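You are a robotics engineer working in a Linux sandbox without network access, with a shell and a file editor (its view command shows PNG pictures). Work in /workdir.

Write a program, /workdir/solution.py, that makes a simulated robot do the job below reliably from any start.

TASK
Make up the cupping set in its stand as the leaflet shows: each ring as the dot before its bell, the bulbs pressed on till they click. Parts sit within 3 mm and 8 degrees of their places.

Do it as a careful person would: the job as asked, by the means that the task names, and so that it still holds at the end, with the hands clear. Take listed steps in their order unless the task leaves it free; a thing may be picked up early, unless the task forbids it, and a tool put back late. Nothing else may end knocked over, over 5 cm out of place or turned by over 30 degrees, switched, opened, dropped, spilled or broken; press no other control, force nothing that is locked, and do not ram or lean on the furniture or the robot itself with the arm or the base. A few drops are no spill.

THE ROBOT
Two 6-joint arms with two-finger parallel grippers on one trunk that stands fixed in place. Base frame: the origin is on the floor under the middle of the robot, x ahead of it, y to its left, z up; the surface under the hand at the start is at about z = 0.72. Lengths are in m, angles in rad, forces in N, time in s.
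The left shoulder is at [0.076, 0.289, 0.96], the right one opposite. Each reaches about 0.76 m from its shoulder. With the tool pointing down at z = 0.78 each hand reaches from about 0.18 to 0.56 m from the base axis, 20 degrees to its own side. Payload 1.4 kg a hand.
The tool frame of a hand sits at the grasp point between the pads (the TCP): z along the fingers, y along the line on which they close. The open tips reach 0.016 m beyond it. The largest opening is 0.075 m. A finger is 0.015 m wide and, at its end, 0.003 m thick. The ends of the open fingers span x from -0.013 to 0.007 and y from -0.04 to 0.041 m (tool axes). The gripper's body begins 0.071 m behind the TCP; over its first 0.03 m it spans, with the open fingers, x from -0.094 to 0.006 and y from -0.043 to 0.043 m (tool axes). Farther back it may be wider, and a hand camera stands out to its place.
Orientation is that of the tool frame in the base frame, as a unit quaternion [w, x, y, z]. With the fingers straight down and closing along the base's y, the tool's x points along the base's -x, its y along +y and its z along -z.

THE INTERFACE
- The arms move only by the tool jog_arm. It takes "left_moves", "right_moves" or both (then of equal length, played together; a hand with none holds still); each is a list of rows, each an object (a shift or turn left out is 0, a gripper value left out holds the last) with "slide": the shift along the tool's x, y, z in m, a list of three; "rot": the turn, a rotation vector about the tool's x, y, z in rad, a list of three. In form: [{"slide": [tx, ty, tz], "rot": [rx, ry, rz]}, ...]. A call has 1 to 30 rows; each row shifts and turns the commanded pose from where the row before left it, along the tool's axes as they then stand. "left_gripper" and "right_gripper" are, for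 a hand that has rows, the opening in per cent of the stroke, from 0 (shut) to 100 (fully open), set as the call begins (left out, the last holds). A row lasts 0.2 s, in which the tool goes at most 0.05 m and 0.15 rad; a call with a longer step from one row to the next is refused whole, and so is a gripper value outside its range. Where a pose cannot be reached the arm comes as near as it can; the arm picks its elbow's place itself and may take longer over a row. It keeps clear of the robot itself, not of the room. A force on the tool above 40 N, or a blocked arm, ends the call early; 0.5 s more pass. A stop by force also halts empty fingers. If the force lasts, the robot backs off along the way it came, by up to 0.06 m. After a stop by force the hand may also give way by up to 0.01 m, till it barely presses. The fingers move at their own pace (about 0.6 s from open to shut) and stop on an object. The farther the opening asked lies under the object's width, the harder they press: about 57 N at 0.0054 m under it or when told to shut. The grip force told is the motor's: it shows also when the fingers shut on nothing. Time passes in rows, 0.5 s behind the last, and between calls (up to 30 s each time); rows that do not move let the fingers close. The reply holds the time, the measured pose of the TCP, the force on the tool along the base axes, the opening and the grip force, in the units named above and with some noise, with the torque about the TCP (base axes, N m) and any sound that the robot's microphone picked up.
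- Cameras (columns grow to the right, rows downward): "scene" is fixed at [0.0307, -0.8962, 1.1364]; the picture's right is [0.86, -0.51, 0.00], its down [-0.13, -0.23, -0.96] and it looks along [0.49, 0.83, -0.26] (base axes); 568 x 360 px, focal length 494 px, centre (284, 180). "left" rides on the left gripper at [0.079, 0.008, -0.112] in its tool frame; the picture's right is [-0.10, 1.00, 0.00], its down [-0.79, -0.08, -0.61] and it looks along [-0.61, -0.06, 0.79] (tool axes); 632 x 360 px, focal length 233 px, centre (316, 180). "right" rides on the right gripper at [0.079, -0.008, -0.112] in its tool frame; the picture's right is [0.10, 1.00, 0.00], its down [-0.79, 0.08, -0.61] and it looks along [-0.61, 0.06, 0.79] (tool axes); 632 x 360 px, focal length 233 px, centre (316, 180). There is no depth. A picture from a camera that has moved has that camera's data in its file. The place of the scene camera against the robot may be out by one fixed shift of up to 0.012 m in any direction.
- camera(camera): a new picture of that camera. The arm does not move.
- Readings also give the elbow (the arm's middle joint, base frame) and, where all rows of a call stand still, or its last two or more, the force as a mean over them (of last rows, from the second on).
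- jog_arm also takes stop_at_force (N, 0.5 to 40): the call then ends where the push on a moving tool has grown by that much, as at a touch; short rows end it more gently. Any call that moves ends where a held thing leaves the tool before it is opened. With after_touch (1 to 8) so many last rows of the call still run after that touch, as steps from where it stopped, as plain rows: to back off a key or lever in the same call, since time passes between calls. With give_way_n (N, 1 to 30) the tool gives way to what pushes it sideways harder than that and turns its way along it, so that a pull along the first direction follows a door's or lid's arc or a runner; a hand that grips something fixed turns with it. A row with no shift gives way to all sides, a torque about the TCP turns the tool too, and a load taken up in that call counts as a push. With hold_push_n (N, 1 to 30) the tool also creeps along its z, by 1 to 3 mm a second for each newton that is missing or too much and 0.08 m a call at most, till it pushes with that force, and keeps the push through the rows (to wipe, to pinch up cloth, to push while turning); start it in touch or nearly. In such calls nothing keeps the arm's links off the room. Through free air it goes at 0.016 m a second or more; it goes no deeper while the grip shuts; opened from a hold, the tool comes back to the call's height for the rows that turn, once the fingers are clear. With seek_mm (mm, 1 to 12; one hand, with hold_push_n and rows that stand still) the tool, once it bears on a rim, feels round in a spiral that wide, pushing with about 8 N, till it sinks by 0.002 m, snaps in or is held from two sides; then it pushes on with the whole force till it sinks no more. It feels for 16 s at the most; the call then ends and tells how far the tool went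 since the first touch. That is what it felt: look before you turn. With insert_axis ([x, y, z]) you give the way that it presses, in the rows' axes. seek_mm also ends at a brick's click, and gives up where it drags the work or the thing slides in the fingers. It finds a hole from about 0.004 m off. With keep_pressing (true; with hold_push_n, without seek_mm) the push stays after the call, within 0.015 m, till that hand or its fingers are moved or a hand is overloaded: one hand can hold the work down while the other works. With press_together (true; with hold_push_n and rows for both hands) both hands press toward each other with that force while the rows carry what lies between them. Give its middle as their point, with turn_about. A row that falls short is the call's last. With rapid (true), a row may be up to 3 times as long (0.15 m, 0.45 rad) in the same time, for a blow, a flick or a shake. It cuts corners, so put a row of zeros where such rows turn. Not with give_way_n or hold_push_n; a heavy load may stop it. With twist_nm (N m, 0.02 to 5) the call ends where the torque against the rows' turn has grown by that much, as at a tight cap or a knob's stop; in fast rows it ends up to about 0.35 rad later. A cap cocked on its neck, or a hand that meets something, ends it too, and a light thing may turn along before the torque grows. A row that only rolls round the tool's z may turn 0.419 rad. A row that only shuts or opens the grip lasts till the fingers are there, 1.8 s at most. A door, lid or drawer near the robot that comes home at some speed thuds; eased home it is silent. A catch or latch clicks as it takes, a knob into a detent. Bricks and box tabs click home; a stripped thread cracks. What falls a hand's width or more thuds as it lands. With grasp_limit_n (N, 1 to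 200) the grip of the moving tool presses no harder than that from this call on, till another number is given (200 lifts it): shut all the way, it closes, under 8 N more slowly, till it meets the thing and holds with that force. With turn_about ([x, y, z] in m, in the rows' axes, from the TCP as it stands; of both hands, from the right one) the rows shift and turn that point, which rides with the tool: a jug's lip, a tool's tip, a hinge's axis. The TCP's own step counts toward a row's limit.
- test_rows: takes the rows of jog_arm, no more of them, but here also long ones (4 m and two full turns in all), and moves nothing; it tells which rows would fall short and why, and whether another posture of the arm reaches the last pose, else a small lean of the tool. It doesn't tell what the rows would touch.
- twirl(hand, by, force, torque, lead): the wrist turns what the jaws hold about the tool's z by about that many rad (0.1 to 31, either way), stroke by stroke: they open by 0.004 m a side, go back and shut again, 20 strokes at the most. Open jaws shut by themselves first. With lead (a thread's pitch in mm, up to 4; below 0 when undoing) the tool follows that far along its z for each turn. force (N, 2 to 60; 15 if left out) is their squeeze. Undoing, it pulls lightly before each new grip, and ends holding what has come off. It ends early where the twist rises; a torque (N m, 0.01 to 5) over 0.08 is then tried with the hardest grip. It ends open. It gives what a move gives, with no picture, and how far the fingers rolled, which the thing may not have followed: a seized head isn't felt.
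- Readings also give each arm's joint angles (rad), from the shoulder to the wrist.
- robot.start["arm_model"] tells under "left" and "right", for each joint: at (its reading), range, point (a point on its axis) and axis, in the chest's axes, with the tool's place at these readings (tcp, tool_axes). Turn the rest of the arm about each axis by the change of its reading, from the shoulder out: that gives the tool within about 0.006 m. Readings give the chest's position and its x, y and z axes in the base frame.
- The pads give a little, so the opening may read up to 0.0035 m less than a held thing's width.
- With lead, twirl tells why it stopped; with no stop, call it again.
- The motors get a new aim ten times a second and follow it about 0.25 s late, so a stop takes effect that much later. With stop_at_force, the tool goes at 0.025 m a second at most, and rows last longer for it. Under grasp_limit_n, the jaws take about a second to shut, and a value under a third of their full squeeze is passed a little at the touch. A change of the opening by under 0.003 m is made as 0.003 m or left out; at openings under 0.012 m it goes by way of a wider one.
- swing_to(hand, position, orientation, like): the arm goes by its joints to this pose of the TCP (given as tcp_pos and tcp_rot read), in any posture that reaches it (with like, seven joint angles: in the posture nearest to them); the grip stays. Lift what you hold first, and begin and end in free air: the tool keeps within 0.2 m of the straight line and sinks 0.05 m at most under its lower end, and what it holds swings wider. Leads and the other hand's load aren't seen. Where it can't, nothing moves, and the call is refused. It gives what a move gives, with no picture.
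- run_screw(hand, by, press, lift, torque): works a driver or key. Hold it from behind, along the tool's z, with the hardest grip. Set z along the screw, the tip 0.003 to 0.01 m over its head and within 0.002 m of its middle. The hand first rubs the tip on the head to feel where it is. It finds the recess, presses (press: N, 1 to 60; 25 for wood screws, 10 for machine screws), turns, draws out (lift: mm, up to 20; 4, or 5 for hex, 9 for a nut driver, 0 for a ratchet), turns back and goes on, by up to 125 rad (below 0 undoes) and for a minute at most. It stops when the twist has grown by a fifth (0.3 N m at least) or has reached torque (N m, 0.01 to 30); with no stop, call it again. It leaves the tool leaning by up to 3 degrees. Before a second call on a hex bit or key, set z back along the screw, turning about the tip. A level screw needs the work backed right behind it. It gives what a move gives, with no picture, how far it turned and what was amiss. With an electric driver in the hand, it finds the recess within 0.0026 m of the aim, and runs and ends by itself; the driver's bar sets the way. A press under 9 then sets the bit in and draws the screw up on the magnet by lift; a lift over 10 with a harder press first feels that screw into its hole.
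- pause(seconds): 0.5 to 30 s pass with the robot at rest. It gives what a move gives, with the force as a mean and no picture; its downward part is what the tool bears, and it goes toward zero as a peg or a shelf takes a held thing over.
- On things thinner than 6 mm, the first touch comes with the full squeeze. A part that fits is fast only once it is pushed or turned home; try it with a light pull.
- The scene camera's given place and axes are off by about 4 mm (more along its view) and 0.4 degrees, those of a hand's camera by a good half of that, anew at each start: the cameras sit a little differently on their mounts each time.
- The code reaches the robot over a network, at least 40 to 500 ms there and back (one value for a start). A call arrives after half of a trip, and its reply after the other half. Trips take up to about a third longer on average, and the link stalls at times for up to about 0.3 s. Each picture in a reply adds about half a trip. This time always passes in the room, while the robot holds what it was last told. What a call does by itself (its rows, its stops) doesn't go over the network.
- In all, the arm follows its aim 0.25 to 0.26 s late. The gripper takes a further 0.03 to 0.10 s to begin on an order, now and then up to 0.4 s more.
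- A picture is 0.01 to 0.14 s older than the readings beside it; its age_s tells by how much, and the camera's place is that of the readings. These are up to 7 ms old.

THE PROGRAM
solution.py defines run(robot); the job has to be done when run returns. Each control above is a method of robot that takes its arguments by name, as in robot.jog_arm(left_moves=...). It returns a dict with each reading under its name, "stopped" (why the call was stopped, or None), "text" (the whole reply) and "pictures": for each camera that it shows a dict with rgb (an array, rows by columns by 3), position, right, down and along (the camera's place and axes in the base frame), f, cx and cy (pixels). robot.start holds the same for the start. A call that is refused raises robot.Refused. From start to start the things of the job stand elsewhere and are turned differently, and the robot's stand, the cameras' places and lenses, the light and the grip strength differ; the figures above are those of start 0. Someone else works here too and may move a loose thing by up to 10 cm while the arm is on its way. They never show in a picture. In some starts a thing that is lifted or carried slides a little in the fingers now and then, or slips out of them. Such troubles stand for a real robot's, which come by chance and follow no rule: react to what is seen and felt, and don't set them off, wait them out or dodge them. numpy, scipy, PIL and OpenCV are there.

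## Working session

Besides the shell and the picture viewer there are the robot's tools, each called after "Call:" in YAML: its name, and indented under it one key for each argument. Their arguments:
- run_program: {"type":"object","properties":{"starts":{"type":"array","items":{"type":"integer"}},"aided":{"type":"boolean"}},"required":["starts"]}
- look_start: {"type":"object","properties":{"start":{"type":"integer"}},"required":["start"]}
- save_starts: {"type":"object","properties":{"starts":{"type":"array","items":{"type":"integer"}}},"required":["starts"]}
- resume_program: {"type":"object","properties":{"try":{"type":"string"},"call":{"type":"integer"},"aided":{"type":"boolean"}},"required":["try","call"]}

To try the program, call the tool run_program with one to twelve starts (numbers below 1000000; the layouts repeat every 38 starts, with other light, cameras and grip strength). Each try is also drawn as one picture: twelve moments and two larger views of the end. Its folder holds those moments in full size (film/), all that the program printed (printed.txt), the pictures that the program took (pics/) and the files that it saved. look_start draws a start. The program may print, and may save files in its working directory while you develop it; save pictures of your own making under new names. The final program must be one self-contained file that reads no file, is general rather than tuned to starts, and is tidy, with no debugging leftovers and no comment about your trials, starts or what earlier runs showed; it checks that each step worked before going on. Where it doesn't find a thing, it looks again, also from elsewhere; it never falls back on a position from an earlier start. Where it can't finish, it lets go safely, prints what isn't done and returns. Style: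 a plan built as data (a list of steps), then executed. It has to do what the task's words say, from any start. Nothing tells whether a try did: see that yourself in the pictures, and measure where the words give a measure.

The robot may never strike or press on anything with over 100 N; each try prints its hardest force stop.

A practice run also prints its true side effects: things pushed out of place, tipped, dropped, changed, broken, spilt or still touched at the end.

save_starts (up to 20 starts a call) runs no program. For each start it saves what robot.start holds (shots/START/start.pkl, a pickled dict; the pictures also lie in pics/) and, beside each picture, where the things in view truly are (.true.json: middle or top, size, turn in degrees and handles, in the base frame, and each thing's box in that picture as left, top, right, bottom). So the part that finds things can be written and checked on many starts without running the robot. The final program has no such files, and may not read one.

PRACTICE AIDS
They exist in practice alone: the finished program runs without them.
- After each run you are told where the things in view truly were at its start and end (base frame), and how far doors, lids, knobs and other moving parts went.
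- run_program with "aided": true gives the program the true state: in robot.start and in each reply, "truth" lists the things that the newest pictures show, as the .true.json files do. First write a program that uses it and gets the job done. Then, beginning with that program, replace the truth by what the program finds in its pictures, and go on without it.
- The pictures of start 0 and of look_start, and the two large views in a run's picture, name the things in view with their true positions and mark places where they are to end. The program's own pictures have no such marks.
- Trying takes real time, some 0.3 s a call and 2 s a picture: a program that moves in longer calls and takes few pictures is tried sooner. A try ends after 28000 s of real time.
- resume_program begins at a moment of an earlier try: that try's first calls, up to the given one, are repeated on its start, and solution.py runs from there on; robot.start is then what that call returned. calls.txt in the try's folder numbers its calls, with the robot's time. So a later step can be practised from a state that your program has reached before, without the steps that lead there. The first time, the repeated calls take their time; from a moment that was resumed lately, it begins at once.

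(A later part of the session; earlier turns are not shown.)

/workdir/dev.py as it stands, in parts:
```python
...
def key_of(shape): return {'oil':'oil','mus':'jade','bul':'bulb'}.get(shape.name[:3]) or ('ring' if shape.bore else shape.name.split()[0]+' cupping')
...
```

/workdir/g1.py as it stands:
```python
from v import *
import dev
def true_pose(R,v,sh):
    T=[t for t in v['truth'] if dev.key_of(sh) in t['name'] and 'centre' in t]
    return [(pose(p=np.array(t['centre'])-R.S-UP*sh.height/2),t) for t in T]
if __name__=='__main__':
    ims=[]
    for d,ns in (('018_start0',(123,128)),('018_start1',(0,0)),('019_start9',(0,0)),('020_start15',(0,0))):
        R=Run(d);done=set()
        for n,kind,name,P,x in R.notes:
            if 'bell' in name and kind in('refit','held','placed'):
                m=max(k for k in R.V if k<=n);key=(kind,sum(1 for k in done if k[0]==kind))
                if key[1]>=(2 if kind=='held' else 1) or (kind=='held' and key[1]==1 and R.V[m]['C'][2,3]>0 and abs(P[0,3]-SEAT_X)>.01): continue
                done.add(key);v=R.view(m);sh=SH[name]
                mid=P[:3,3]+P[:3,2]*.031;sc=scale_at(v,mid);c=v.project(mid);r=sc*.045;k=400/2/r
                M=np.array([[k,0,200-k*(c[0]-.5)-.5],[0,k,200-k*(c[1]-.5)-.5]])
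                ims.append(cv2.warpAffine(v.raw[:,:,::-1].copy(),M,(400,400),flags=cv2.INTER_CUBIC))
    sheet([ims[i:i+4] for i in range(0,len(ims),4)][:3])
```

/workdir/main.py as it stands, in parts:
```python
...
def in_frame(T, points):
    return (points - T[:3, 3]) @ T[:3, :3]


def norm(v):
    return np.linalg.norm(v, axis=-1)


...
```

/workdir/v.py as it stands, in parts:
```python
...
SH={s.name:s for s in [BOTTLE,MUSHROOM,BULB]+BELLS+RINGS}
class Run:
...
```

```bash
cd /workdir && cat h4.py v.py h1.py g5.py p1.py sim.py; ls runs | tail -30; ls runs/021_start0
```

```text
from v import *
import dev,dataclasses,collections
def slopes(view):
    logs=np.log(view.rgb+15)
    return np.stack([cv2.Sobel(logs,cv2.CV_32F,*d,ksize=3)/8 for d in((1,0),(0,1))],-1).reshape(*logs.shape[:2],6)
def sharp(shape,view,G,P,shifts,hidden,g0):
    b=shape.blank;shape.blank=();points,_,normals=outline(shape,view,P);shape.blank=b
    pixels=view.project(points+shifts[:,None]);seen=view.open_at(pixels,hidden)
    g=np.stack([view.sample(G[...,k::2].copy() if 0 else GG[k],pixels) for k in(0,1)],-1)
    dn=norm(np.sum(g*normals[:,None],-1));dt=norm(np.sum(g*(normals[:,::-1]*(1,-1))[:,None],-1))
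    e=np.maximum(dn-dt,0);return (e/(e+g0)*seen).sum(1)/(seen.sum(1)+3)
def carries(runs):
    for d in runs:
        R=Run(d);last=None;k=0
        for n,w in R.V.items():
            if not w['held']: last=None;continue
            if last!=w['held']: k=0
            last=w['held'];k+=1
            if k==1: first=n;ref=None
            elif ref is None: ref=w['in_hand'];yield R,first,ref,0
            if k>1 and not w['touching'] and k<14: yield R,n,ref,k
if __name__=='__main__':
    out=collections.defaultdict(list);g0=float(sys.argv[1])
    slides=np.arange(-10,10.1,.5)/1000;turns=np.arange(-20,21,2)
    for R,n,ref,k in carries(sys.argv[2:]):
        v=R.view(n);w=v.d;sh=SH[w['held']];T=w['C']@inv(w['hand_eye']);P=T@ref
        logs=np.log(v.rgb+15);GG=[cv2.Sobel(logs,cv2.CV_32F,*d,ksize=3)/8 for d in((1,0),(0,1))]
        axis=T[:3,1];down=axis*axis[2]-UP;pivot=carry(P,w['grip'][None])[0]
        sq=min(1,(w['w']+.002)/.036) if sh is BULB else 1
        A=T@np.diag([1,sq,1,1])@inv(T)
        M=np.array([sharp(sh,v,None,A@moved(P,pivot,np.r_[0,0,0,axis*a*DEG]),slides[:,None]*down,v.hidden,g0) for a in turns])
        i,j=np.unravel_index(np.argmax(M),M.shape);near=(abs(turns)<=4)[:,None]&(abs(slides)<=.0016)
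        out[sh.name.split()[-1]].append((R.d[-2:],n,k,slides[j]*1000,turns[i],M[near].max(),M[~near].max(),M[10,20]))
    for name,L in out.items():
        a=np.array([x[3:] for x in L]);p=lambda c:np.percentile(c,[0,10,50,90,100]).round(2)
        np.set_printoptions(precision=2);print(name,len(L),'slide',p(a[:,0]),'turn',p(a[:,1]),'near',p(a[:,2]),'near-far',p(a[:,2]-a[:,3]))
        print('   ',' '.join('%s:%d/%d(%.1f,%d,%.2f)'%(x[:5]+(x[6]-x[5],)) for x in L if x[6]-x[5]>.01)[:700])
from dbg import *
import pickle,sys,glob,json
np.set_printoptions(precision=1,suppress=True,linewidth=170)
SH={s.name:s for s in [BOTTLE,MUSHROOM,BULB]+BELLS+RINGS}
class Run:
    def __init__(s,d):
        s.d=glob.glob(f'/workdir/runs/{d}')[0];s.calls,V,s.notes,s.S=pickle.load(open(s.d+'/log.pkl','rb'));s.V={v['n']:v for v in V}
        files=sorted((f for f in glob.glob(s.d+'/pics/*.png') if '/000_' not in f),key=lambda f:int(f.split('/')[-1].split('_')[0]));s.F=dict(zip([i+1 for i,c in enumerate(s.calls) if c[0]=='camera'],files))
    def view(s,n):
        d=s.V[n];f=s.F[n];j=json.load(open(f[:-3]+'json'));raw=cv2.imread(f)[:,:,::-1].copy()
        v=View(dict(j,rgb=raw),d['hand_eye'],d['stand']);v.raw=raw
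        for piece in hand_outline(d['w']): v.paint(v.hidden,piece,4)
        v.camera=d['C'];v.stand=d.get('stand',np.eye(4));sort_colours(v,d['white'] if d['white'] is not None else (240,222,190));v.d=d;return v
if __name__=='__main__':
    R=Run(sys.argv[1]);a,b=map(int,sys.argv[2:4]);ims=[];kinds=sys.argv[4].split(',') if len(sys.argv)>4 else None
    for n,kind,name,P,x in R.notes:
        if a<=n<=b and (not kinds or kind in kinds):
            m=max(k for k in R.V if k<=n);v=R.view(m);ims.append(crop(v,SH[name],P,size=300,text=f'{n} {kind} {name}',raw=v.raw))
    sheet([ims[i:i+6] for i in range(0,len(ims),6)])
import re,sys,glob,numpy as np,collections
S=collections.defaultdict(list)
for f in sorted(glob.glob('runs/%s_start*/out.txt'%sys.argv[1])):
    for l in open(f):
        m=re.match(r'(\d+) \d+s (held|refit|placed) (.*?) at \[(.*?)\] t(\d+) err \[(.*?)\] true t(\d+) (-?\d+)/(-?\d+) (\S+) (\S+)',l)
        if m:
            k=m[3].split()[-1];e=np.array(m[6].split(),float);S[m[2],k].append((f.split('/')[1][9:],int(m[1]),np.linalg.norm(e[:2]),e[2],int(m[5])-int(m[7]),int(m[8]),int(m[9]),float(m[10])))
for k,v in sorted(S.items()):
    a=np.array([x[2:] for x in v]);p=lambda c:np.percentile(c,[5,50,95]).round(1)
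    print(k,len(v),'xy',p(a[:,0]),'z',p(a[:,1]),'dt',p(a[:,2]),'score',p(a[:,3]))
    if len(sys.argv)>2 and k[0] in sys.argv[2] and k[1] in sys.argv[2]:
        print('   ',' '.join('%s:%d(%.0f,%.0f,%d;%d/%d)'%x[:7] for x in v if x[2]>2.5 or abs(x[3])>2.5 or abs(x[4])>5))
from g1 import *
def full(R,n,k=1.3):
    v=R.view(n);w=v.d;im=cv2.resize(v.raw[:,:,::-1],None,fx=k,fy=k,interpolation=cv2.INTER_CUBIC)
    pts=np.where((EDGE_KINDS=='board')[:,None],EDGE_POINTS,carry(v.stand,EDGE_POINTS))
    for p in v.project(pts): cv2.circle(im,tuple((p*k).astype(int).tolist()),1,(255,0,0),-1)
    for name,P,pl in w['parts']:
        if P is not None and scale_at(v,P[:3,3]):
            for p in outline(SH[name],v,P)[1]: cv2.circle(im,tuple((p*k).astype(int).tolist()),1,(0,0,255),-1)
    cv2.putText(im,'%s %d %s'%(R.d[-10:],n,w['counts']),(4,16),0,.55,(0,255,255),2);return im
if __name__=='__main__':
    a=sys.argv[1:];ims=[]
    for x in a:
        if '_' in x: R=Run(x)
        else: ims.append(full(R,max(k for k in R.V if k<=int(x))))
    sheet([ims[i:i+2] for i in range(0,len(ims),2)])
from sim import *
import sys
for s in map(int,sys.argv[1:]):
    w,arms,S=setup(s);out=[];t0=time.time()
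    for p,r in zip([p for p in w.parts if p.shape.bore],RINGS): p.shape=r
    plan=make_plan(RINGS)
    for it in range(22):
        if all(x.part for x in plan): break
        stage=min(x.stage for x in plan if not x.part)
        try:
            step,t=None,early_move(w,arms,plan) if stage<3 else None
            if t is None: step,t=next_move(w,arms,[x for x in plan if x.stage==stage and not x.part])
        except Setback as e:
            out.append('!'+str(e));x=[x for x in plan if x.stage==stage and not x.part][0];x.part=1;continue
        l=lambda X:np.arccos(-X[2,2])/DEG
        out.append('%s%s:%s%d,%d(%.1f)'%('' if t.place.depth else '>',t.part.shape.name[:3],t.arm.side[0],l(t.take),l(t.leave),t.cost))
        t.part.pose=w.where(t.place)
        if t.place.depth: t.part.placed=True;step.part=t.part
    print(s,len(w.parts),'%.0fs'%(time.time()-t0),' '.join(o for o in out if o[0] in '>!' or float(o.split('(')[1][:-1])>2.9),flush=True)
# offline stand-ins for planning tests
from main import *
def bend(a,b): return Rotation.from_rotvec(unit(np.cross(a,b))*angle_between(a,b)).as_matrix()
import json,pickle,time
np.set_printoptions(precision=3,suppress=True,linewidth=170)
def part_pose(t,shape,S):
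    yaw,tilt=t['yaw']*DEG,t['tilt']*DEG
    a=np.array([np.sin(tilt)*np.cos(yaw+YAWOFF),np.sin(tilt)*np.sin(yaw+YAWOFF),np.cos(tilt)])
    return pose(bend(UP,a) if tilt else np.eye(3),np.array(t['centre'])-S-a*shape.height/2)
YAWOFF=np.pi
def layout(s):
    T={}
    for c in ['scene','left','right']:
        for t in json.load(open(f'shots/{s}/pics/000_{c}.true.json'))['things']:
            if 'centre' in t and 'yaw' in t: T[(t['name'],tuple(t['centre']))]=t
    return list(T.values())
def shape_of(n):
    if 'bell' in n: return [b for b in BELLS if b.name.split()[0]==n.split()[0]][0]
    return {'size ring':RINGS[0],'suction bulb':BULB,'glide oil bottle':BOTTLE,'jade mushroom':MUSHROOM}.get(n)
def stand_of(T):
    for t in T:
        if t['name']=='cupping stand': return np.array(t['centre'])*[1,1,0]
        if t['name']=='parts board': return np.array(t['centre'])*[1,1,0]-[.005,0,0]
STANDS={2:(56,4),3:(56,4),4:(56,-11),5:(56,9),9:(51,-11),10:(51,-1),13:(56,-6),14:(56,-1),16:(56,-11),17:(51,-1),20:(56,4),21:(51,-6),24:(56,9),26:(56,-11),28:(51,-1),29:(51,-1),31:(56,4),32:(56,-1),33:(56,-6),34:(56,-6),37:(56,4)}
def stand_at(s): return np.r_[STANDS[s%38],0]/100 if s%38 in STANDS else stand_of(layout(s%38))
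def setup(s):
    T=layout(s);S=stand_at(s);w=World()
    w.parts=[Part(shape_of(t['name']),part_pose(t,shape_of(t['name']),S)) for t in T if shape_of(t['name'])]
    class R: start=pickle.load(open(f'shots/{s}/start.pkl','rb'))
    arms=[Arm(R,h) for h in SIDES]
    for a in arms: a.base=shifted(a.home,-S)
    return w,arms,S
008_start4
008_start7
008_start9
009_start13
009_start24
010_start24
011_start0
011_start13
012_start0
013_start0
013_start1
014_start0
015_start0
016_start0
017_start0
018_start0
018_start1
019_start0
019_start1
019_start15
019_start9
020_start0
020_start1
020_start15
021_start0
021_start1
021_start15
021_start18
021_start22
021_start9
calls.txt
film
film.png
log.pkl
out.txt
pics
printed.txt
solution.py
```

View /workdir/start0/pics/000_scene.png

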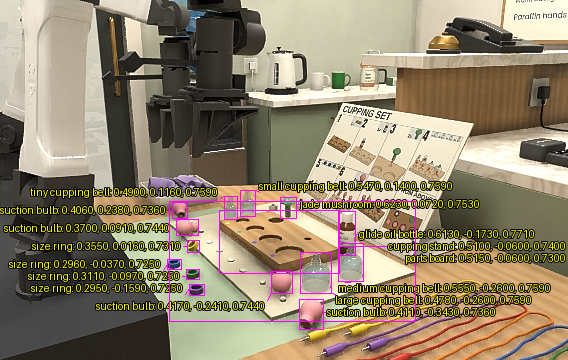

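```bash
cd /workdir && grep -n "=====\|SETBACK\|END" runs/021_start0/out.txt | cut -c1-150 | head -40; sed -n 15,75p runs/021_start0/out.txt | cut -c1-170
```

```text
18:32 86s ===== oil bottle right grip 48 30/-21 30/-30 to [44. 70.] cost 0.8 cpu 22
26:50 125s SETBACK a pose is out of reach
48:91 209s ===== oil bottle right grip 48 30/69 30/-31 to [44. 70.] cost 0.8 cpu 45
56:108 259s SETBACK a pose is out of reach
83:153 348s ===== oil bottle right grip 48 30/69 30/-31 to [44. 70.] cost 0.8 cpu 69
91:170 398s SETBACK a pose is out of reach
117:212 483s ===== oil bottle right grip 48 30/68 30/-31 to [44. 70.] cost 0.8 cpu 92
119:215 513s ===== oil bottle right grip 48 30/66 30/-31 to [44. 70.] cost 0.8 cpu 99
134:250 564s ===== mushroom left grip 39 50/-12 50/-29 to [ 44. -60.] cost 1.8 cpu 105
136:253 579s SETBACK the mushroom has been moved
153:280 647s ===== mushroom left grip 39 40/-35 33/57 to [-260.4  152.2] cost 1.7 cpu 124
155:283 674s ===== mushroom left grip 39 35/-51 29/55 to [-242.   163.7] cost 3.7 cpu 130
167:315 717s ===== mushroom left grip 39 22/-2 50/-30 to [ 44. -60.] cost 1.2 cpu 136
170:317 726s ===== mushroom left grip 39 25/-1 50/-29 to [ 44. -60.] cost 1.2 cpu 141
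193:355 776s ===== large bell right grip 15 0/-11 0/-27 to [-22. -96.] cost 0.7 cpu 146
212:389 828s ===== medium bell right grip 15 5/-34 5/-31 to [-22. -21.] cost 0.8 cpu 151
228:423 877s ===== tiny bell left grip 15 10/-18 10/-33 to [-22. 108.] cost 0.8 cpu 154
245:460 928s ===== small bell left grip 15 20/-19 20/-35 to [-22.  47.] cost 1.1 cpu 157
260:495 971s ===== yellow ring left grip 5 18/28 20/-14 to [-22. 108.] cost 1.8 cpu 161
276:539 1035s ===== green ring right grip 5 0/21 0/-34 to [-22.  47.] cost 2.3 cpu 165
299:610 1125s ===== blue ring right grip 5 0/12 0/-34 to [-22. -21.] cost 2.5 cpu 169
315:641 1166s SETBACK a pose is out of reach
316:642 1172s END cpu 170
32 86s   stock bulb at [ -93.2 -181.2   24.6] t75 err [-0.2 -0.2  0.6] true t75 0.86
32 86s   stock bulb at [-104.4  299.    17.5] t80 err [-0.4  1.   1.5] true t75 0.71
32 86s   stock bulb at [ -99.6 -284.1   16.6] t75 err [-0.6 -1.1  0.6] true t75 0.69
32 86s ===== oil bottle right grip 48 30/-21 30/-30 to [44. 70.] cost 0.8 cpu 22
34 109s refit oil bottle at [ 102.6 -113.3   51. ] t0 err [-0.4 -0.3 -0. ] true t0 53/100 0.47 1.0 
37 113s refit oil bottle at [ 102.3 -113.3   51. ] t0 err [-0.7 -0.3 -0. ] true t0 53/100 0.49 1.0 
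40 115s refit oil bottle at [ 102.4 -113.4   51. ] t0 err [-0.6 -0.4 -0. ] true t0 56/100 0.46 0.7 
45 120s shut 0.0306 0.032 32.4 [23.6  0.1 44.3] [-28.7   0.1 -49.6]
46 120s held oil bottle at [ 102.  -113.6   50.8] t0 err [-1.   0.4 -0.2] true t0 20/20 0.25 0.4 hand [2.  0.  7.1] [-28.7   0.  -49.6]
48 122s held oil bottle at [  99.3 -114.3   64.9] t17 err [  1.3   0.7 -12.1] true t1 59/44 0.56 0.6 hand [ 6.4  0.  18.1] [-11.9  -0.2 -56. ]
50 125s held oil bottle at [42.8 71.4 94.3] t16 err [  0.8   0.4 -11.7] true t1 48/48 0.40 0.6 hand [ 6.5  0.  18. ] [-13.   -0.3 -55.8]
50 125s SETBACK a pose is out of reach
52 127s held oil bottle at [ 38.7  68.8 124.7] t15 err [ -0.3  -0.2 -11.3] true t2 54/54 0.59 0.6 hand [ 6.4  0.  17.7] [-13.2  -0.3 -55.8]
54 134s held oil bottle at [-180.1 -178.9   73.4] t0 err [ -2.1  -0.9 -11.6] true t17 49/49 0.43 0.6 hand [ 6.3  0.  17.6] [-12.7  -0.2 -55.9]
57 136s held oil bottle at [-180.7 -180.2   53. ] t1 err [ -2.7  -1.2 -12. ] true t18 51/51 0.44 0.6 hand [ 6.3  0.  17.7] [-12.8  -0.1 -55.9]
61 139s   bears [2.8 0.7 2.3]
65 143s placed oil bottle at [-180.  -179.9   43. ] t0 err [11.   5.1 -0. ] true t0 2/2 0.02 1.0 
68 149s   stand now [-0.3 -0.1] 0.1
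78 175s   stand now [0.2 0.6] 0.2
91 209s   stock oil bottle at [-192.2 -185.2   43. ] t0 err [-1.2 -0.2 -0. ] true t0 0.30
91 209s   stock mushroom at [114.  131.5  33. ] t0 err [ 1.  -0.5 -0. ] true t0 0.44
91 209s   stock tiny bell at [-20.1 176.6  39. ] t0 err [-0.1  0.6  0. ] true t0 0.65
91 209s   stock small bell at [ 37.1 200.7  39. ] t0 err [0.1 0.7 0. ] true t0 0.65
91 209s   stock medium bell at [  45.1 -200.4   39. ] t0 err [ 0.1 -0.4  0. ] true t0 0.74
91 209s   stock large bell at [ -32.3 -200.2   39. ] t0 err [-0.3 -0.2 -0. ] true t0 0.65
91 209s   stock yellow ring at [-155.4   76.1   10.9] t36 err [-0.4  0.1 -0.1] true t33 0.79
91 209s   stock green ring at [-199.2  -37.3    5. ] t0 err [-0.2 -0.3  0. ] true t0 0.78
91 209s   stock blue ring at [-214.8   23.2    5. ] t0 err [-0.8  0.2 -0. ] true t0 0.70
91 209s   stock purple ring at [-215.3  -98.5    5. ] t0 err [-0.3  0.5 -0. ] true t0 0.58
91 209s   stock bulb at [-139.4  157.5   24.5] t74 err [-0.4  0.5  0.5] true t74 0.83
91 209s   stock bulb at [ -87.2 -181.9   24.5] t74 err [-0.2 -0.9  0.5] true t74 0.77
91 209s   stock bulb at [ -99.5 -284.    16.9] t73 err [-0.5 -1.   0.9] true t75 0.76
91 209s   stock bulb at [-104.2  298.    17.5] t87 err [-0.2  0.   1.5] true t75 0.67
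91 209s ===== oil bottle right grip 48 30/69 30/-31 to [44. 70.] cost 0.8 cpu 45
94 239s refit oil bottle at [-191.7 -185.4   43. ] t0 err [-0.7 -0.4  0. ] true t0 31/100 0.26 1.0 
97 244s refit oil bottle at [-192.7 -185.1   43. ] t0 err [-1.7 -0.1  0. ] true t0 37/100 0.43 1.0 
100 246s refit oil bottle at [-192.5 -185.4   43. ] t0 err [-1.5 -0.4  0. ] true t0 50/100 0.48 1.0 
102 249s shut 0.0307 0.032 33.1 [23.3 -0.2 45.3] [-28.6   0.1 -49.6]
103 249s held oil bottle at [-192.3 -185.4   42.8] t0 err [-0.3 -0.4 -0.2] true t0 36/36 0.32 0.6 hand [ 1.8 -0.   8. ] [-28.5   0.  -49.7]
105 251s held oil bottle at [-194.  -185.7   64.5] t18 err [  1.    0.3 -11.5] true t1 41/34 0.39 0.6 hand [ 6.  -0.  18.9] [-10.9   0.1 -56.3]
108 259s held oil bottle at [45.8 67.4 92.3] t18 err [  0.8   1.4 -12.7] true t0 44/44 0.42 0.6 hand [ 6.2  0.  19.1] [-11.8  -0.3 -56.1]
108 259s SETBACK a pose is out of reach
110 261s held oil bottle at [ 43.2  65.4 125.4] t17 err [  0.2   0.4 -11.6] true t1 60/60 0.61 0.6 hand [ 6.1  0.  18.9] [-11.8  -0.4 -56.1]
112 268s held oil bottle at [-178.8 -179.8   75. ] t0 err [ -2.8  -1.8 -12. ] true t18 46/46 0.39 0.6 hand [ 6.   0.  18.7] [-11.7  -0.4 -56.1]
115 270s held oil bottle at [-181.7 -180.7   53.1] t0 err [ -2.7  -1.7 -11.9] true t18 49/49 0.43 0.6 hand [ 6.   0.  18.6] [-11.9  -0.4 -56.1]
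121 275s   bears [-0.6  0.1  0.3]
125 278s placed oil bottle at [-180. -180.   43.] t0 err [11.  3. -0.] true t0 1/1 0.02 1.0 
128 285s   stand now [-0.4  0. ] 0.1
134 300s   stand now [ 0.6 -2.2] -0.0
137 307s   stand now [-0.4  0.2] 0.1
139 312s   stand now [0.2 0.6] 0.3
142 321s   stand now [-0.4  0.6] 0.0
148 336s   stand now [0.2 2.7] -0.0
151 344s   stand now [-0.3  0.2] 0.0
153 348s   stock oil bottle at [-192.  -182.9   43. ] t0 err [-1.   0.1  0. ] true t0 0.30
153 348s   stock mushroom at [112.7 131.9  33. ] t0 err [-0.3 -0.1 -0. ] true t0 0.42
153 348s   stock tiny bell at [-20.2 176.6  39. ] t0 err [-0.2  0.6  0. ] true t0 0.66
153 348s   stock small bell at [ 36.8 200.7  39. ] t0 err [-0.2  0.7  0. ] true t0 0.67
153 348s   stock medium bell at [  45.2 -200.5   39. ] t0 err [ 0.2 -0.5  0. ] true t0 0.72
153 348s   stock large bell at [ -32.1 -200.5   39. ] t0 err [-0.1 -0.5  0. ] true t0 0.66
153 348s   stock yellow ring at [-155.4   76.3   11. ] t35 err [-0.4  0.3  0. ] true t33 0.77
```

```bash
cd /workdir && time python h5.py .04 021_start0 021_start1 021_start9 021_start15 021_start18 021_start22
```

```text
bottle 78 slide [0. 0. 0. 0. 0.] turn [0. 0. 0. 0. 0.] near [0.54 0.6  0.73 0.8  0.89] near-far [0.1  0.14 0.2  0.29 0.35] n [400. 404. 413. 432. 435.]
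    
mushroom 16 slide [-4.5  -0.25  0.    2.75 10.  ] turn [-8. -4.  0. 16. 20.] near [-0.02 -0.    0.46  0.68  0.75] near-far [-0.08 -0.05  0.03  0.09  0.13] n [420. 420. 427. 452. 452.]
    t1:206/2(3.0,14,0.21/0.18) 18:284/11(0.0,-6,0.49/0.49) 22:81/2(-4.5,20,0.05/-0.02) 22:83/3(2.5,-8,0.05/0.01) 22:86/4(10.0,18,0.06/-0.02)
bell 53 slide [-1.5  0.   0.   0.5  2.5] turn [-20.   0.   0.   0.  12.] near [0.19 0.25 0.36 0.6  0.73] near-far [-0.04  0.01  0.06  0.12  0.17] n [402.  407.  429.  473.4 479. ]
    t1:334/9(1.0,12,0.33/0.30) t1:371/3(2.5,2,0.27/0.24) t1:374/4(2.5,-6,0.21/0.21) t9:52/3(1.5,6,0.28/0.27) 22:236/4(-0.5,-20,0.23/0.22)
ring 57 slide [-4.  -0.2  0.   0.   6.5] turn [-20.   -4.8   0.    0.   20. ] near [0.39 0.53 0.67 0.78 0.85] near-far [-0.04 -0.01  0.02  0.06  0.08] n [467. 467. 516. 553. 562.]
    t0:513/3(6.5,20,0.57/0.55) t0:591/10(-2.0,-12,0.66/0.62) t0:599/12(-2.0,-12,0.63/0.60) t0:641/6(-1.5,-12,0.69/0.68) t1:541/6(4.5,-20,0.46/0.45) 18:567/8(-2.5,-6,0.61/0.60) 18:576/10(-4.0,-8,0.66/0.64)
bulb 36 slide [-1.5 -1.  -0.5  0.   0. ] turn [-20.  -5.   0.  18.  20.] near [0.19 0.24 0.34 0.76 0.84] near-far [-0.13 -0.09  0.    0.03  0.07] n [431. 431. 449. 497. 497.]
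    t1:608/4(0.0,8,0.21/0.19) t1:616/6(0.0,8,0.22/0.21) t1:658/3(-1.5,-20,0.46/0.39) t1:818/3(-0.5,-10,0.50/0.49) t1:840/8(-0.5,-6,0.33/0.33) t1:859/11(-0.5,-10,0.30/0.29) t1:918/3(0.0,12,0.52/0.50) t1:921/4(-0.5,16,0.39/0.35) t1:932/6(-1.0,12,0.35/0.34) t1:942/8(-1.0,10,0.32/0.31) t1:953/10(-1.0,12,0.34/0.32) t1:964/12(-0.5,14,0.34/0.30) t1:1095/6(-1.0,20,0.35/0.25) t1:1105/8(-0.5,20,0.37/0.26) t1:1116/10(-1.0,20,0.34/0.22) t1:1126/12(-0.5,20,0.36/0.23)
real	0m18.144s
user	0m17.541s
sys	0m0.365s
```

```bash
cd /workdir && cat h2.py h3.py h6.py | head -70; grep -h "=====\|SETBACK\|held bulb\|shut\|bears\|snap\|press" runs/021_start1/out.txt | awk '$1>590' | cut -c1-160 | awk '!/press/ || ++c%3==0' | head -90
```

```text
from v import *
import dev
for d in sys.argv[2:]:
    R=Run(d);last=None;out=[]
    for n,w in R.V.items():
        if w['held'] and w['held'].split()[-1] in sys.argv[1] and not w['touching']:
            sh=SH[w['held']];T=w['C']@inv(w['hand_eye']);P=T@w['in_hand'];mid=P[:3,3]+P[:3,2]*sh.height/2
            ts=[t for t in w['truth'] if dev.key_of(sh) in t['name'] and 'centre' in t]
            if not ts: continue
            t=min(ts,key=lambda t:norm(t['centre']-R.S-mid));c=in_frame(T,np.array(t['centre'])-R.S)*1000
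            if last!=w['held'] or n-ln>30: out.append('\n%s %s %d:'%(d[4:],w['held'],n));k=0
            k+=1
            if k<9: out.append('(%.0f,%.0f t%d l%.0f)'%(c[0],c[2],t['tilt'],np.arccos(-T[2,2])/DEG))
            last=w['held'];ln=n
    print(' '.join(out),end='')
from v import *
# crops of the held part with the pose it had BEFORE this look's fit (red); args RUN n.. RUN n..
ims=[]
for x in sys.argv[1:]:
    if '_' in x: R=Run(x);continue
    n=max(k for k in R.V if k<=int(x));v=R.view(n);w=v.d;sh=SH[w['held']];P=w['C']@inv(w['hand_eye'])@w['in_hand']
    ims.append(crop(v,sh,P,size=400,text=f'{R.d[-7:]} {n}',raw=v.raw))
sheet([ims[i:i+4] for i in range(0,len(ims),4)])
from v import *
R=Run(sys.argv[1]);np.set_printoptions(precision=0)
for n in map(int,sys.argv[2:]):
    c=R.calls[n-1]
    if c[0]!='jog_arm': print(n,c[0]);continue
    h='left' if 'left_moves' in c[1] else 'right';s=SIDES[h];rows=c[1][h+'_moves']
    q=np.array(c[2][h+'_joint angles'])[[0,1,3,4,5,6]];q=(q-np.array([0,0,1,1,1,0])*np.pi/2)*(-s,1,1,1,s,s)
    print(n,h,'%.0fs'%c[2]['time'],len(rows),'rows',np.sum([r['slide'] for r in rows],0)*1000,'q',q/DEG,'tcp',np.array(c[2][h+'_tcp_pos'])*1000,'F',np.array(c[2][h+'_contact_force']),'M',np.array(c[2][h+'_wrist_torque'])*10,'w %.1f'%(c[2][h+'_width']*1000))
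print(LOW/DEG,HIGH/DEG)
599 987s shut 0.028 0.036 15.8 [23.3  0.4 23.5] [-43.8  -0.3 -37. ]
600 987s held bulb at [-208.5   94.4   15.4] t75 err [ 0.5  1.4 -0.6] true t75 35/35 0.47 0.6 hand [5.4 0.  8.4] [-43.8  -0.3 -37. ]
602 989s held bulb at [-210.5   95.2   43.7] t66 err [ 0.5  1.2 -2.3] true t76 41/41 0.53 0.5 hand [4.6 0.  9.5] [-37.2  -0.3 -43.6]
605 998s held bulb at [-22.9 110.7 139.9] t10 err [ 2.1 -0.3 -0.1] true t1 39/39 0.42 0.5 hand [4.7 0.  9.6] [-36.9  -0.3 -43.9]
608 1002s held bulb at [-23.9 110.2 120.9] t2 err [ 2.1  0.2 -0.1] true t10 66/66 0.62 0.6 hand [4.8 0.  9.3] [-38.1  -0.3 -42.8]
612 1007s   bears [ -9.3   1.5 -11.7]
616 1011s held bulb at [-26.3 110.3 116.6] t2 err [ 1.7  0.3 -0.4] true t9 68/68 0.62 0.6 hand [5.  0.  9.1] [-39.1  -0.4 -41.9]
622 1018s   bears [-3.8  1.8 -1.7]
626 1027s   press 14 [1.  0.8 4. ] [-1.  -0.2 14. ] 0.035
629 1033s   press 23 [ 5.6 -0.8  9.9] [ 0.3 -0.4 20.9] 0.035
632 1038s   call heard: snap
632 1038s   press 32 [ 7.2 -1.2 14.7] [-1.   0.3 27.4] 0.035
638 1050s ===== bulb right grip 29 15/-30 60/3 to [-22.  47.] cost 1.4 cpu 74
652 1074s shut 0.0283 0.036 15.8 [25.  -0.3 18.7] [-49.8  -0.2 -28.4]
653 1074s held bulb at [ -70.9 -289.1   16.6] t74 err [ 0.1 -0.1  0.6] true t75 37/37 0.48 0.5 hand [4.6 0.  7.1] [-49.8  -0.2 -28.4]
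655 1076s held bulb at [ -69.6 -288.5   43.3] t54 err [ 1.4 -0.5 -5.7] true t76 40/37 0.60 0.5 hand [ 2.   0.  12.8] [-36.6  -0.2 -44.1]
658 1086s held bulb at [-17.3  52.8 142.7] t29 err [ 4.7  5.8 -0.3] true t7 39/39 0.45 0.5 hand [ 0.9  0.  13. ] [-29.2  -0.  -49.3]
661 1091s held bulb at [-27.5  46.1 112.8] t2 err [ 3.5  4.1 -2.2] true t33 41/41 0.57 0.6 hand [ 0.7 -0.  12.6] [-29.8   0.1 -48.9]
667 1098s   bears [ -3.3  -2.5 -11.7]
671 1102s held bulb at [-22.1  48.3 124.8] t1 err [ 3.9  4.3 -1.2] true t31 50/50 0.55 0.6 hand [ 0.5 -0.  11.8] [-30.7   0.2 -48.4]
677 1109s   bears [-1.6 -2.5 -6.3]
681 1112s held bulb at [-20.7  49.3 121.5] t0 err [ 3.3  4.3 -1.5] true t29 49/49 0.55 0.6 hand [ 0.4 -0.  11.4] [-31.4   0.4 -47.9]
685 1117s   bears [-2.3 -1.1 -7.3]
689 1121s held bulb at [-21.1  46.3 117.1] t0 err [ 3.9  4.3 -0.9] true t29 48/48 0.54 0.6 hand [ 0.4 -0.  11.3] [-31.8   0.5 -47.7]
696 1128s   bears [-0.5 -0.4 -5.2]
700 1132s held bulb at [-23.2  50.1 115.8] t1 err [ 3.8  4.1 -1.2] true t29 50/50 0.55 0.6 hand [ 0.5 -0.  11.2] [-32.4   0.5 -47.3]
705 1137s   bears [-3.1 -1.3 -2.9]
709 1147s   press 14 [3.9 7.1 5.1] [-5.3 -3.9 13.6] 0.0347
712 1153s   press 23 [ 5.4 10.2 10.9] [-1.7 -1.  22.4] 0.0347
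715 1159s   press 32 [11.7 19.5 25.9] [-0.1 -1.  28.3] 0.0347
721 1170s held bulb at [-21.7  45.9 111.4] t1 err [ 2.3  4.9 -1.6] true t30 42/42 0.41 0.6 hand [-0.5 -0.   9.5] [-32.7   0.6 -47. ]
727 1176s   bears [-1.2 -2.2 -5.1]
731 1180s held bulb at [-23.4  49.4 118.1] t0 err [ 2.6  4.4 -0.9] true t29 43/43 0.41 0.6 hand [-0.6 -0.   9.3] [-32.8   0.6 -47. ]
737 1186s   bears [-0.8 -1.6 -5.7]
741 1190s held bulb at [-19.1  50.6 120.9] t0 err [ 2.9  4.6 -1.1] true t29 43/43 0.41 0.6 hand [-0.7  0.   9.1] [-33.1   0.6 -46.7]
747 1196s   bears [-2.2 -0.9 -8.4]
751 1200s held bulb at [-25.5  44.2 109.3] t2 err [ 2.5  4.2 -0.7] true t31 41/41 0.42 0.6 hand [-0.6  0.   9. ] [-33.9   0.6 -46.2]
755 1204s   bears [ -2.3  -1.9 -10.8]
757 1207s SETBACK the bulb doesn't go in
759 1209s held bulb at [-25.4  48.7 161.4] t0 err [ 2.6  4.7 -0.6] true t29 42/42 0.42 0.6 hand [-0.7  0.   8.8] [-34.    0.6 -46.2]
762 1217s held bulb at [-202.  -139.4   54.5] t1 err [ 3.   4.6 -0.5] true t30 42/42 0.40 0.6 hand [-0.7  0.   8.7] [-34.1   0.7 -46.1]
765 1220s held bulb at [-199.9 -141.    35.6] t0 err [ 3.1  4.  -0.4] true t29 45/45 0.39 0.6 hand [-0.8  0.   8.7] [-33.9   0.7 -46.2]
770 1225s   bears [-0.1 -1.  -1.9]
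802 1306s ===== bulb right grip 29 23/-29 50/-9 to [-22.  47.] cost 1.2 cpu 82
813 1331s shut 0.028 0.036 15.6 [22.3  0.5 22.9] [-43.7  -0.1 -37.1]
814 1331s held bulb at [-195.5 -128.9   14.9] t73 err [-0.5 -0.9 -1.1] true t74 30/30 0.47 0.5 hand [4.2 0.  7.6] [-43.7  -0.  -37. ]
816 1333s held bulb at [-196.8 -127.8   41.9] t55 err [-0.8  0.2 -7.1] true t75 46/29 0.54 0.5 hand [ 1.  0. 13.] [-29.1   0.1 -49.4]
818 1340s held bulb at [-20.7  54.  141.6] t19 err [ 5.3  5.  -1.4] true t2 47/47 0.52 0.5 hand [ 1. -0. 13.] [-29.1   0.1 -49.3]
821 1345s held bulb at [-28.5  41.3 112.7] t22 err [ 3.5  3.3 -3.3] true t23 50/42 0.66 0.6 hand [ 1.9 -0.  10.7] [-44.3   0.2 -36.3]
827 1355s   bears [ -2.9  -2.1 -17.2]
831 1358s held bulb at [-22.8  47.2 121.6] t8 err [ 3.2  3.2 -0.4] true t1 60/57 0.65 0.6 hand [ 2.3 -0.   9.9] [-49.    0.1 -29.7]
836 1365s   bears [ -1.8  -1.4 -14.6]
840 1368s held bulb at [-23.1  46.9 121.1] t0 err [2.9 3.9 0.1] true t7 60/60 0.63 0.6 hand [2.3 0.  9.8] [-48.8  -0.  -30. ]
848 1378s   bears [-0.9 -1.8 -1.5]
852 1388s   press 14 [3.5 1.8 8.2] [ 0.1  2.  12.9] 0.0344
855 1396s SETBACK stopped in row 8 (right hand): the arm was blocked; the commanded pose is now the measured one
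857 1398s held bulb at [-26.1  43.4 113.3] t2 err [ 3.9  3.4 -0.7] true t3 62/62 0.64 0.6 hand [2.5 0.  9.9] [-48.6  -0.1 -30.3]
859 1404s held bulb at [ -34.8 -212.6   56. ] t6 err [ 4.2  2.4 -1. ] true t1 58/58 0.61 0.6 hand [2.2 0.  9.6] [-48.5  -0.3 -30.5]
862 1407s held bulb at [ -26.3 -209.3   37.1] t6 err [4.7 3.7 0.1] true t2 60/60 0.60 0.6 hand [ 1.6  0.1 10. ] [-43.4  -0.4 -37.4]
868 1414s   bears [0.7 2.9 0.2]
898 1489s ===== bulb right grip 29 30/20 30/-25 to [-22. -21.] cost 0.8 cpu 88
913 1518s shut 0.028 0.036 15.9 [ 7.7 -3.7 32.9] [-28.2   0.1 -49.9]
914 1518s held bulb at [ -33.5 -204.3   31.6] t0 err [ 2.5  1.7 -0.4] true t7 44/44 0.45 0.5 hand [-3.7 -0.  12.5] [-28.2   0.2 -49.9]
916 1521s held bulb at [ -53.4 -210.2   67.9] t3 err [ 1.6  1.8 -1.1] true t10 38/38 0.43 0.5 hand [-4. -0. 12.] [-28.5   0.3 -49.7]
918 1527s held bulb at [-30.2 -23.7 145.3] t3 err [ 0.8  2.3 -0.7] true t10 41/41 0.43 0.5 hand [-4.  -0.1 12. ] [-28.7   0.5 -49.6]
921 1531s held bulb at [-30.2 -21.7 124.6] t1 err [ 0.8  2.3 -0.4] true t10 42/42 0.39 0.6 hand [-4.1 -0.1 11.6] [-29.    0.5 -49.4]
928 1539s   bears [  0.3  -3.  -10.5]
932 1542s held bulb at [-27.3 -21.1 115.8] t1 err [ 0.7  2.9 -0.2] true t11 40/40 0.42 0.6 hand [-4.1 -0.1 11.5] [-29.2   0.5 -49.3]
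938 1548s   bears [  4.8  -1.4 -10.8]
942 1552s held bulb at [-28.7 -22.2 119.3] t1 err [0.3 1.8 0.3] true t10 42/42 0.41 0.6 hand [-4.1 -0.  11.5] [-29.5   0.6 -49.1]
949 1560s   bears [  3.2  -1.9 -10.6]
953 1563s held bulb at [-28.1 -23.1 114.5] t2 err [ 0.9  2.9 -0.5] true t10 42/42 0.40 0.6 hand [-4.  -0.1 11.4] [-29.9   0.6 -48.9]
960 1571s   bears [ 3.4 -3.3 -9.9]
964 1575s held bulb at [-27.8 -17.2 121. ] t1 err [1.2 1.8 0. ] true t10 35/35 0.42 0.6 hand [-4.  -0.  11.4] [-30.    0.6 -48.8]
971 1582s   bears [  2.7  -1.4 -10.7]
975 1586s held bulb at [-29.2 -22.5 114.1] t1 err [ 0.8  2.5 -0.9] true t11 41/41 0.41 0.6 hand [-3.9 -0.  11.4] [-30.    0.6 -48.8]
982 1594s   bears [  2.4  -2.5 -10.1]
986 1598s held bulb at [-27.  -19.4 119.8] t1 err [ 1.   2.6 -0.2] true t11 37/37 0.42 0.6 hand [-4.  -0.  11.2] [-30.    0.6 -48.8]
993 1605s   bears [  3.7  -1.8 -10.5]
997 1609s held bulb at [-25.4 -19.4 119.4] t1 err [ 0.6  2.6 -0.6] true t11 38/38 0.41 0.6 hand [-4.  -0.  11.2] [-30.1   0.6 -48.7]
1004 1616s   bears [  2.9  -1.8 -11. ]
1008 1620s held bulb at [-31.8 -24.5 111.7] t1 err [ 0.2  2.5 -0.3] true t11 41/41 0.41 0.6 hand [-4.  -0.  11.3] [-30.2   0.7 -48.7]
1015 1628s   bears [  4.6  -0.1 -10.2]
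1017 1630s SETBACK the bulb doesn't go in
1019 1632s held bulb at [-46.8 -31.8 159.8] t4 err [ 1.2  2.2 -0.2] true t10 41/41 0.42 0.6 hand [-3.9 -0.  11.4] [-30.2   0.7 -48.7]
1021 1638s held bulb at [ -58.6 -225.3   68.2] t3 err [ 1.4  1.7 -0.8] true t11 40/40 0.41 0.6 hand [-3.9 -0.  11.3] [-30.4   0.7 -48.6]
1024 1641s held bulb at [ -48.3 -222.8   43.6] t1 err [ 1.7  2.2 -0.4] true t11 39/39 0.41 0.6 hand [-4.  -0.  11.1] [-30.5   0.7 -48.5]
1030 1647s   bears [ 9.7 -0.2 -1.3]
1061 1725s ===== bulb right grip 29 30/26 30/-25 to [-22. -21.] cost 0.8 cpu 97
1076 1755s shut 0.0286 0.036 15.3 [ 6.1 -3.5 33.1] [-27.9   0.2 -50. ]
```

```bash
cd /workdir && rm -f tmp/a.png; python g5.py 021_start1 608 840 909 932 2>&1 | tail -3; cat dbg.py
```

```text
from main import *
def crop(v,shape,P,hidden=None,size=260,others=(),text='',reach=.003,raw=None):
    mid=P[:3,3]+P[:3,2]*shape.height/2;sc=scale_at(v,mid)
    if not sc: return np.zeros((size,size,3),np.uint8)
    c=v.project(mid);r=sc*max(shape.height*.75,shape.radius*1.9);k=size/2/r
    M=np.array([[k,0,size/2-k*(c[0]-.5)-.5],[0,k,size/2-k*(c[1]-.5)-.5]])
    im=cv2.warpAffine(np.clip(v.rgb if raw is None else raw,0,255).astype(np.uint8)[:,:,::-1].copy(),M,(size,size),flags=cv2.INTER_CUBIC)
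    to=lambda p:tuple((((p-c)*k+size/2-.5)*4).astype(int).tolist())
    for Q in others:
        for p in outline(shape,v,Q)[1]: cv2.circle(im,to(p),3,(255,255,0),-1,cv2.LINE_AA,2)
    pts,px,n=outline(shape,v,P);ok=v.open_at(px,hidden)
    if ok.any():
        off,f=edge_offsets(shape,v,px[ok],n[ok],max(2,round(reach*sc)),sc)
        for p,nn,o,ff in zip(px[ok],n[ok],off,f):
            cv2.circle(im,to(p),3,(0,0,255),-1,cv2.LINE_AA,2)
            if ff: cv2.line(im,to(p),to(p+nn*o),(0,255,0),1,cv2.LINE_AA,2)
    cv2.putText(im,text,(2,12),0,.42,(0,0,0),2);cv2.putText(im,text,(2,12),0,.42,(255,255,255),1)
    return im
def sheet(rows,f='/workdir/tmp/a.png'):
    n=max(map(len,rows));z=rows[0][0]*0
    cv2.imwrite(f,np.vstack([np.hstack(list(r)+[z]*(n-len(r))) for r in rows]))
```

View /workdir/tmp/a.png

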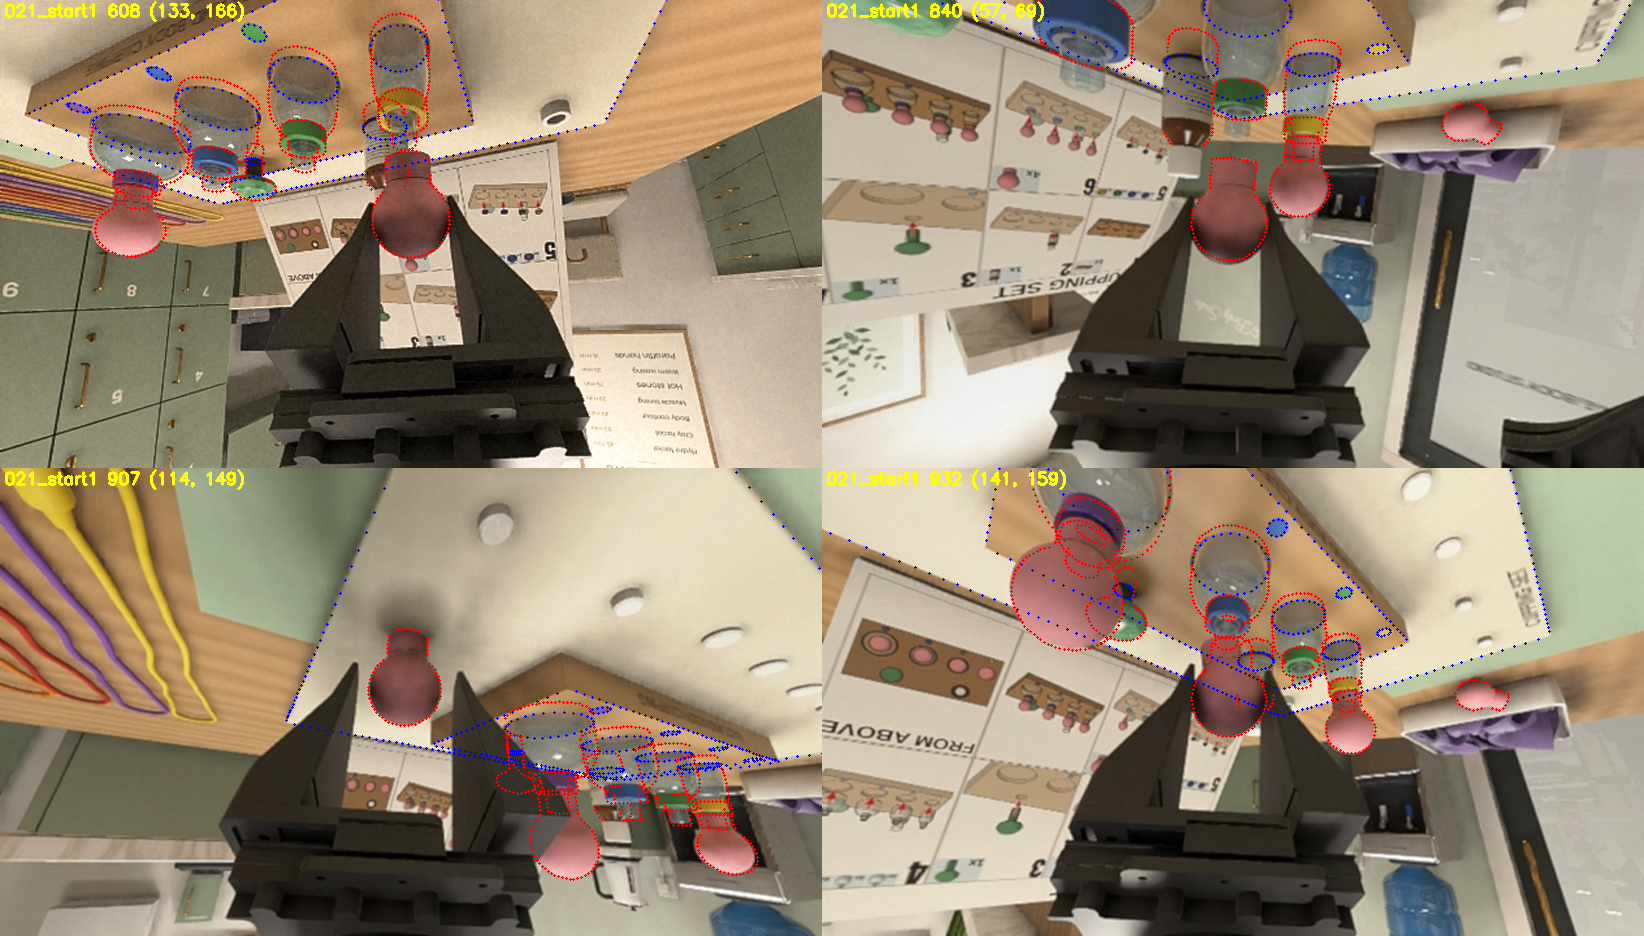

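```bash
cd /workdir && cat > h7.py <<'E'
from v import *
import dev,collections
# true centre of held parts in the (estimated) tool frame, y component, and error of first in-hand pose
for d in sys.argv[1:]:
    R=Run(d);last=None;out=collections.defaultdict(list)
    for n,w in R.V.items():
        if w['held'] and not w['touching']:
            sh=SH[w['held']];T=w['C']@inv(w['hand_eye']);P=T@w['in_hand'];mid=P[:3,3]+P[:3,2]*sh.height/2
            ts=[t for t in w['truth'] if dev.key_of(sh) in t['name'] and 'centre' in t]
            if not ts: continue
            t=min(ts,key=lambda t:norm(t['centre']-R.S-mid));c=in_frame(T,np.array(t['centre'])-R.S)*1000
            out[w['h'][0],sh.name.split()[-1]].append(c[1])
    print(d,' '.join('%s-%s %.1f±%.1f'%(*k,np.median(v),np.std(v)) for k,v in sorted(out.items())))
E
python h7.py 021_start0 021_start1 021_start9 021_start15 021_start18 021_start22; python h6.py 021_start1 906 908 909 910 911 912 913; python h6.py 021_start1 850 852 853 854 855 628 629 632
```

```text
021_start0 l-bell -0.4±0.3 l-mushroom 0.5±0.4 l-ring -0.2±0.6 r-bell 0.2±0.7 r-bottle 0.1±0.5 r-ring 0.2±1.0
021_start1 l-bell -0.5±0.3 l-bottle -0.4±0.4 l-bulb -0.7±0.2 l-mushroom -0.6±0.2 l-ring -0.4±0.4 r-bell -0.0±0.5 r-bulb -1.0±0.7
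021_start9 r-bell 0.6±0.4 r-bottle 0.0±0.4
021_start15 l-bottle 0.3±1.3
021_start18 l-bell -0.7±0.4 l-bottle 0.0±0.4 l-ring -0.4±0.4 r-bell 0.6±0.7 r-bottle 0.2±0.3 r-mushroom -0.2±0.5 r-ring 0.6±0.4
021_start22 l-bell -0.4±0.3 l-bottle -0.2±0.7 l-mushroom -0.5±0.3 l-ring -0.3±0.3 r-bell -0.2±0.2
906 right 1510s 2 rows [ 8.  1. 15.] q [ 24.  36.  22. -90.   1.  -3.] tcp [ 466. -115.  770.] F [-4. -2.  4.] M [ 0. -0.  0.] w 48.2
908 right 1511s 1 rows [2. 1. 4.] q [ 24.  37.  22. -90.   1.  -3.] tcp [ 466. -116.  764.] F [-2. -1.  2.] M [0. 0. 0.] w 48.2
909 right 1512s 1 rows [-1.  2. -0.] q [ 24.  37.  22. -90.   0.  -3.] tcp [ 466. -115.  764.] F [-2. -0. -1.] M [ 0. -1. -1.] w 48.2
910 right 1513s 1 rows [-1.  2. -0.] q [ 24.  37.  21. -90.   1.  -3.] tcp [ 468. -111.  766.] F [0. 1. 0.] M [-0.  0.  0.] w 48.2
911 right 1514s 1 rows [ 1. -0.  0.] q [ 24.  37.  21. -90.   1.  -3.] tcp [ 468. -111.  766.] F [-0. -0.  1.] M [ 0.  0. -0.] w 48.2
912 right 1515s 1 rows [ 1. -1.  0.] q [ 24.  37.  21. -91.   1.  -3.] tcp [ 468. -111.  766.] F [ 0. -0.  1.] M [-0.  0. -0.] w 48.2
913 right 1518s 5 rows [0 0 0] q [ 24.  37.  21. -90.   1.  -3.] tcp [ 468. -113.  765.] F [-2.  1.  2.] M [-0. -0.  0.] w 28.0
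[-143.  -88.  -88. -178.  -88. -118.] [143. 118.  85.  -2.  88. 118.]
850 right 1384s 19 rows [88. -6.  1.] q [  46.   47.    3. -111.   -0.   -3.] tcp [478. 139. 836.] F [-0.  1.  7.] M [-0.  0.  0.] w 34.4
852 right 1388s 8 rows [33. -2.  3.] q [  46.   47.    3. -111.    0.   -2.] tcp [476. 138. 832.] F [ 0.  2. 13.] M [ 0. -0. -0.] w 34.4
853 right 1391s 8 rows [33. -2.  4.] q [  46.   47.    4. -111.    0.   -3.] tcp [474. 137. 828.] F [-0.  1. 16.] M [-1.  1. -1.] w 34.4
854 right 1393s 8 rows [32. -2.  4.] q [  46.   48.    4. -112.    0.   -3.] tcp [473. 137. 826.] F [-1.  1. 18.] M [-1.  0.  0.] w 34.4
855 right 1396s 8 rows [31. -2.  5.] q [  46.   47.    4. -117.    0.   -3.] tcp [482. 147. 850.] F [-5. -5.  5.] M [-0. -0. -0.] w 34.4
628 left 1031s 6 rows [20. -1.  3.] q [-13.  23.  34. -99.  -2.  -2.] tcp [484. 199. 821.] F [-0. -0. 19.] M [-0. -2.  0.] w 35.0
629 left 1033s 5 rows [20. -1.  3.] q [-13.  24.  34. -99.  -2.  -3.] tcp [482. 200. 818.] F [ 0. -0. 21.] M [-0. -1.  0.] w 35.0
632 left 1038s 5 rows [19. -0.  3.] q [-12.  24.  34. -99.  -3.  -3.] tcp [481. 200. 814.] F [-1.  0. 27.] M [-1. -5.  0.] w 35.0
[-143.  -88.  -88. -178.  -88. -118.] [143. 118.  85.  -2.  88. 118.]
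```

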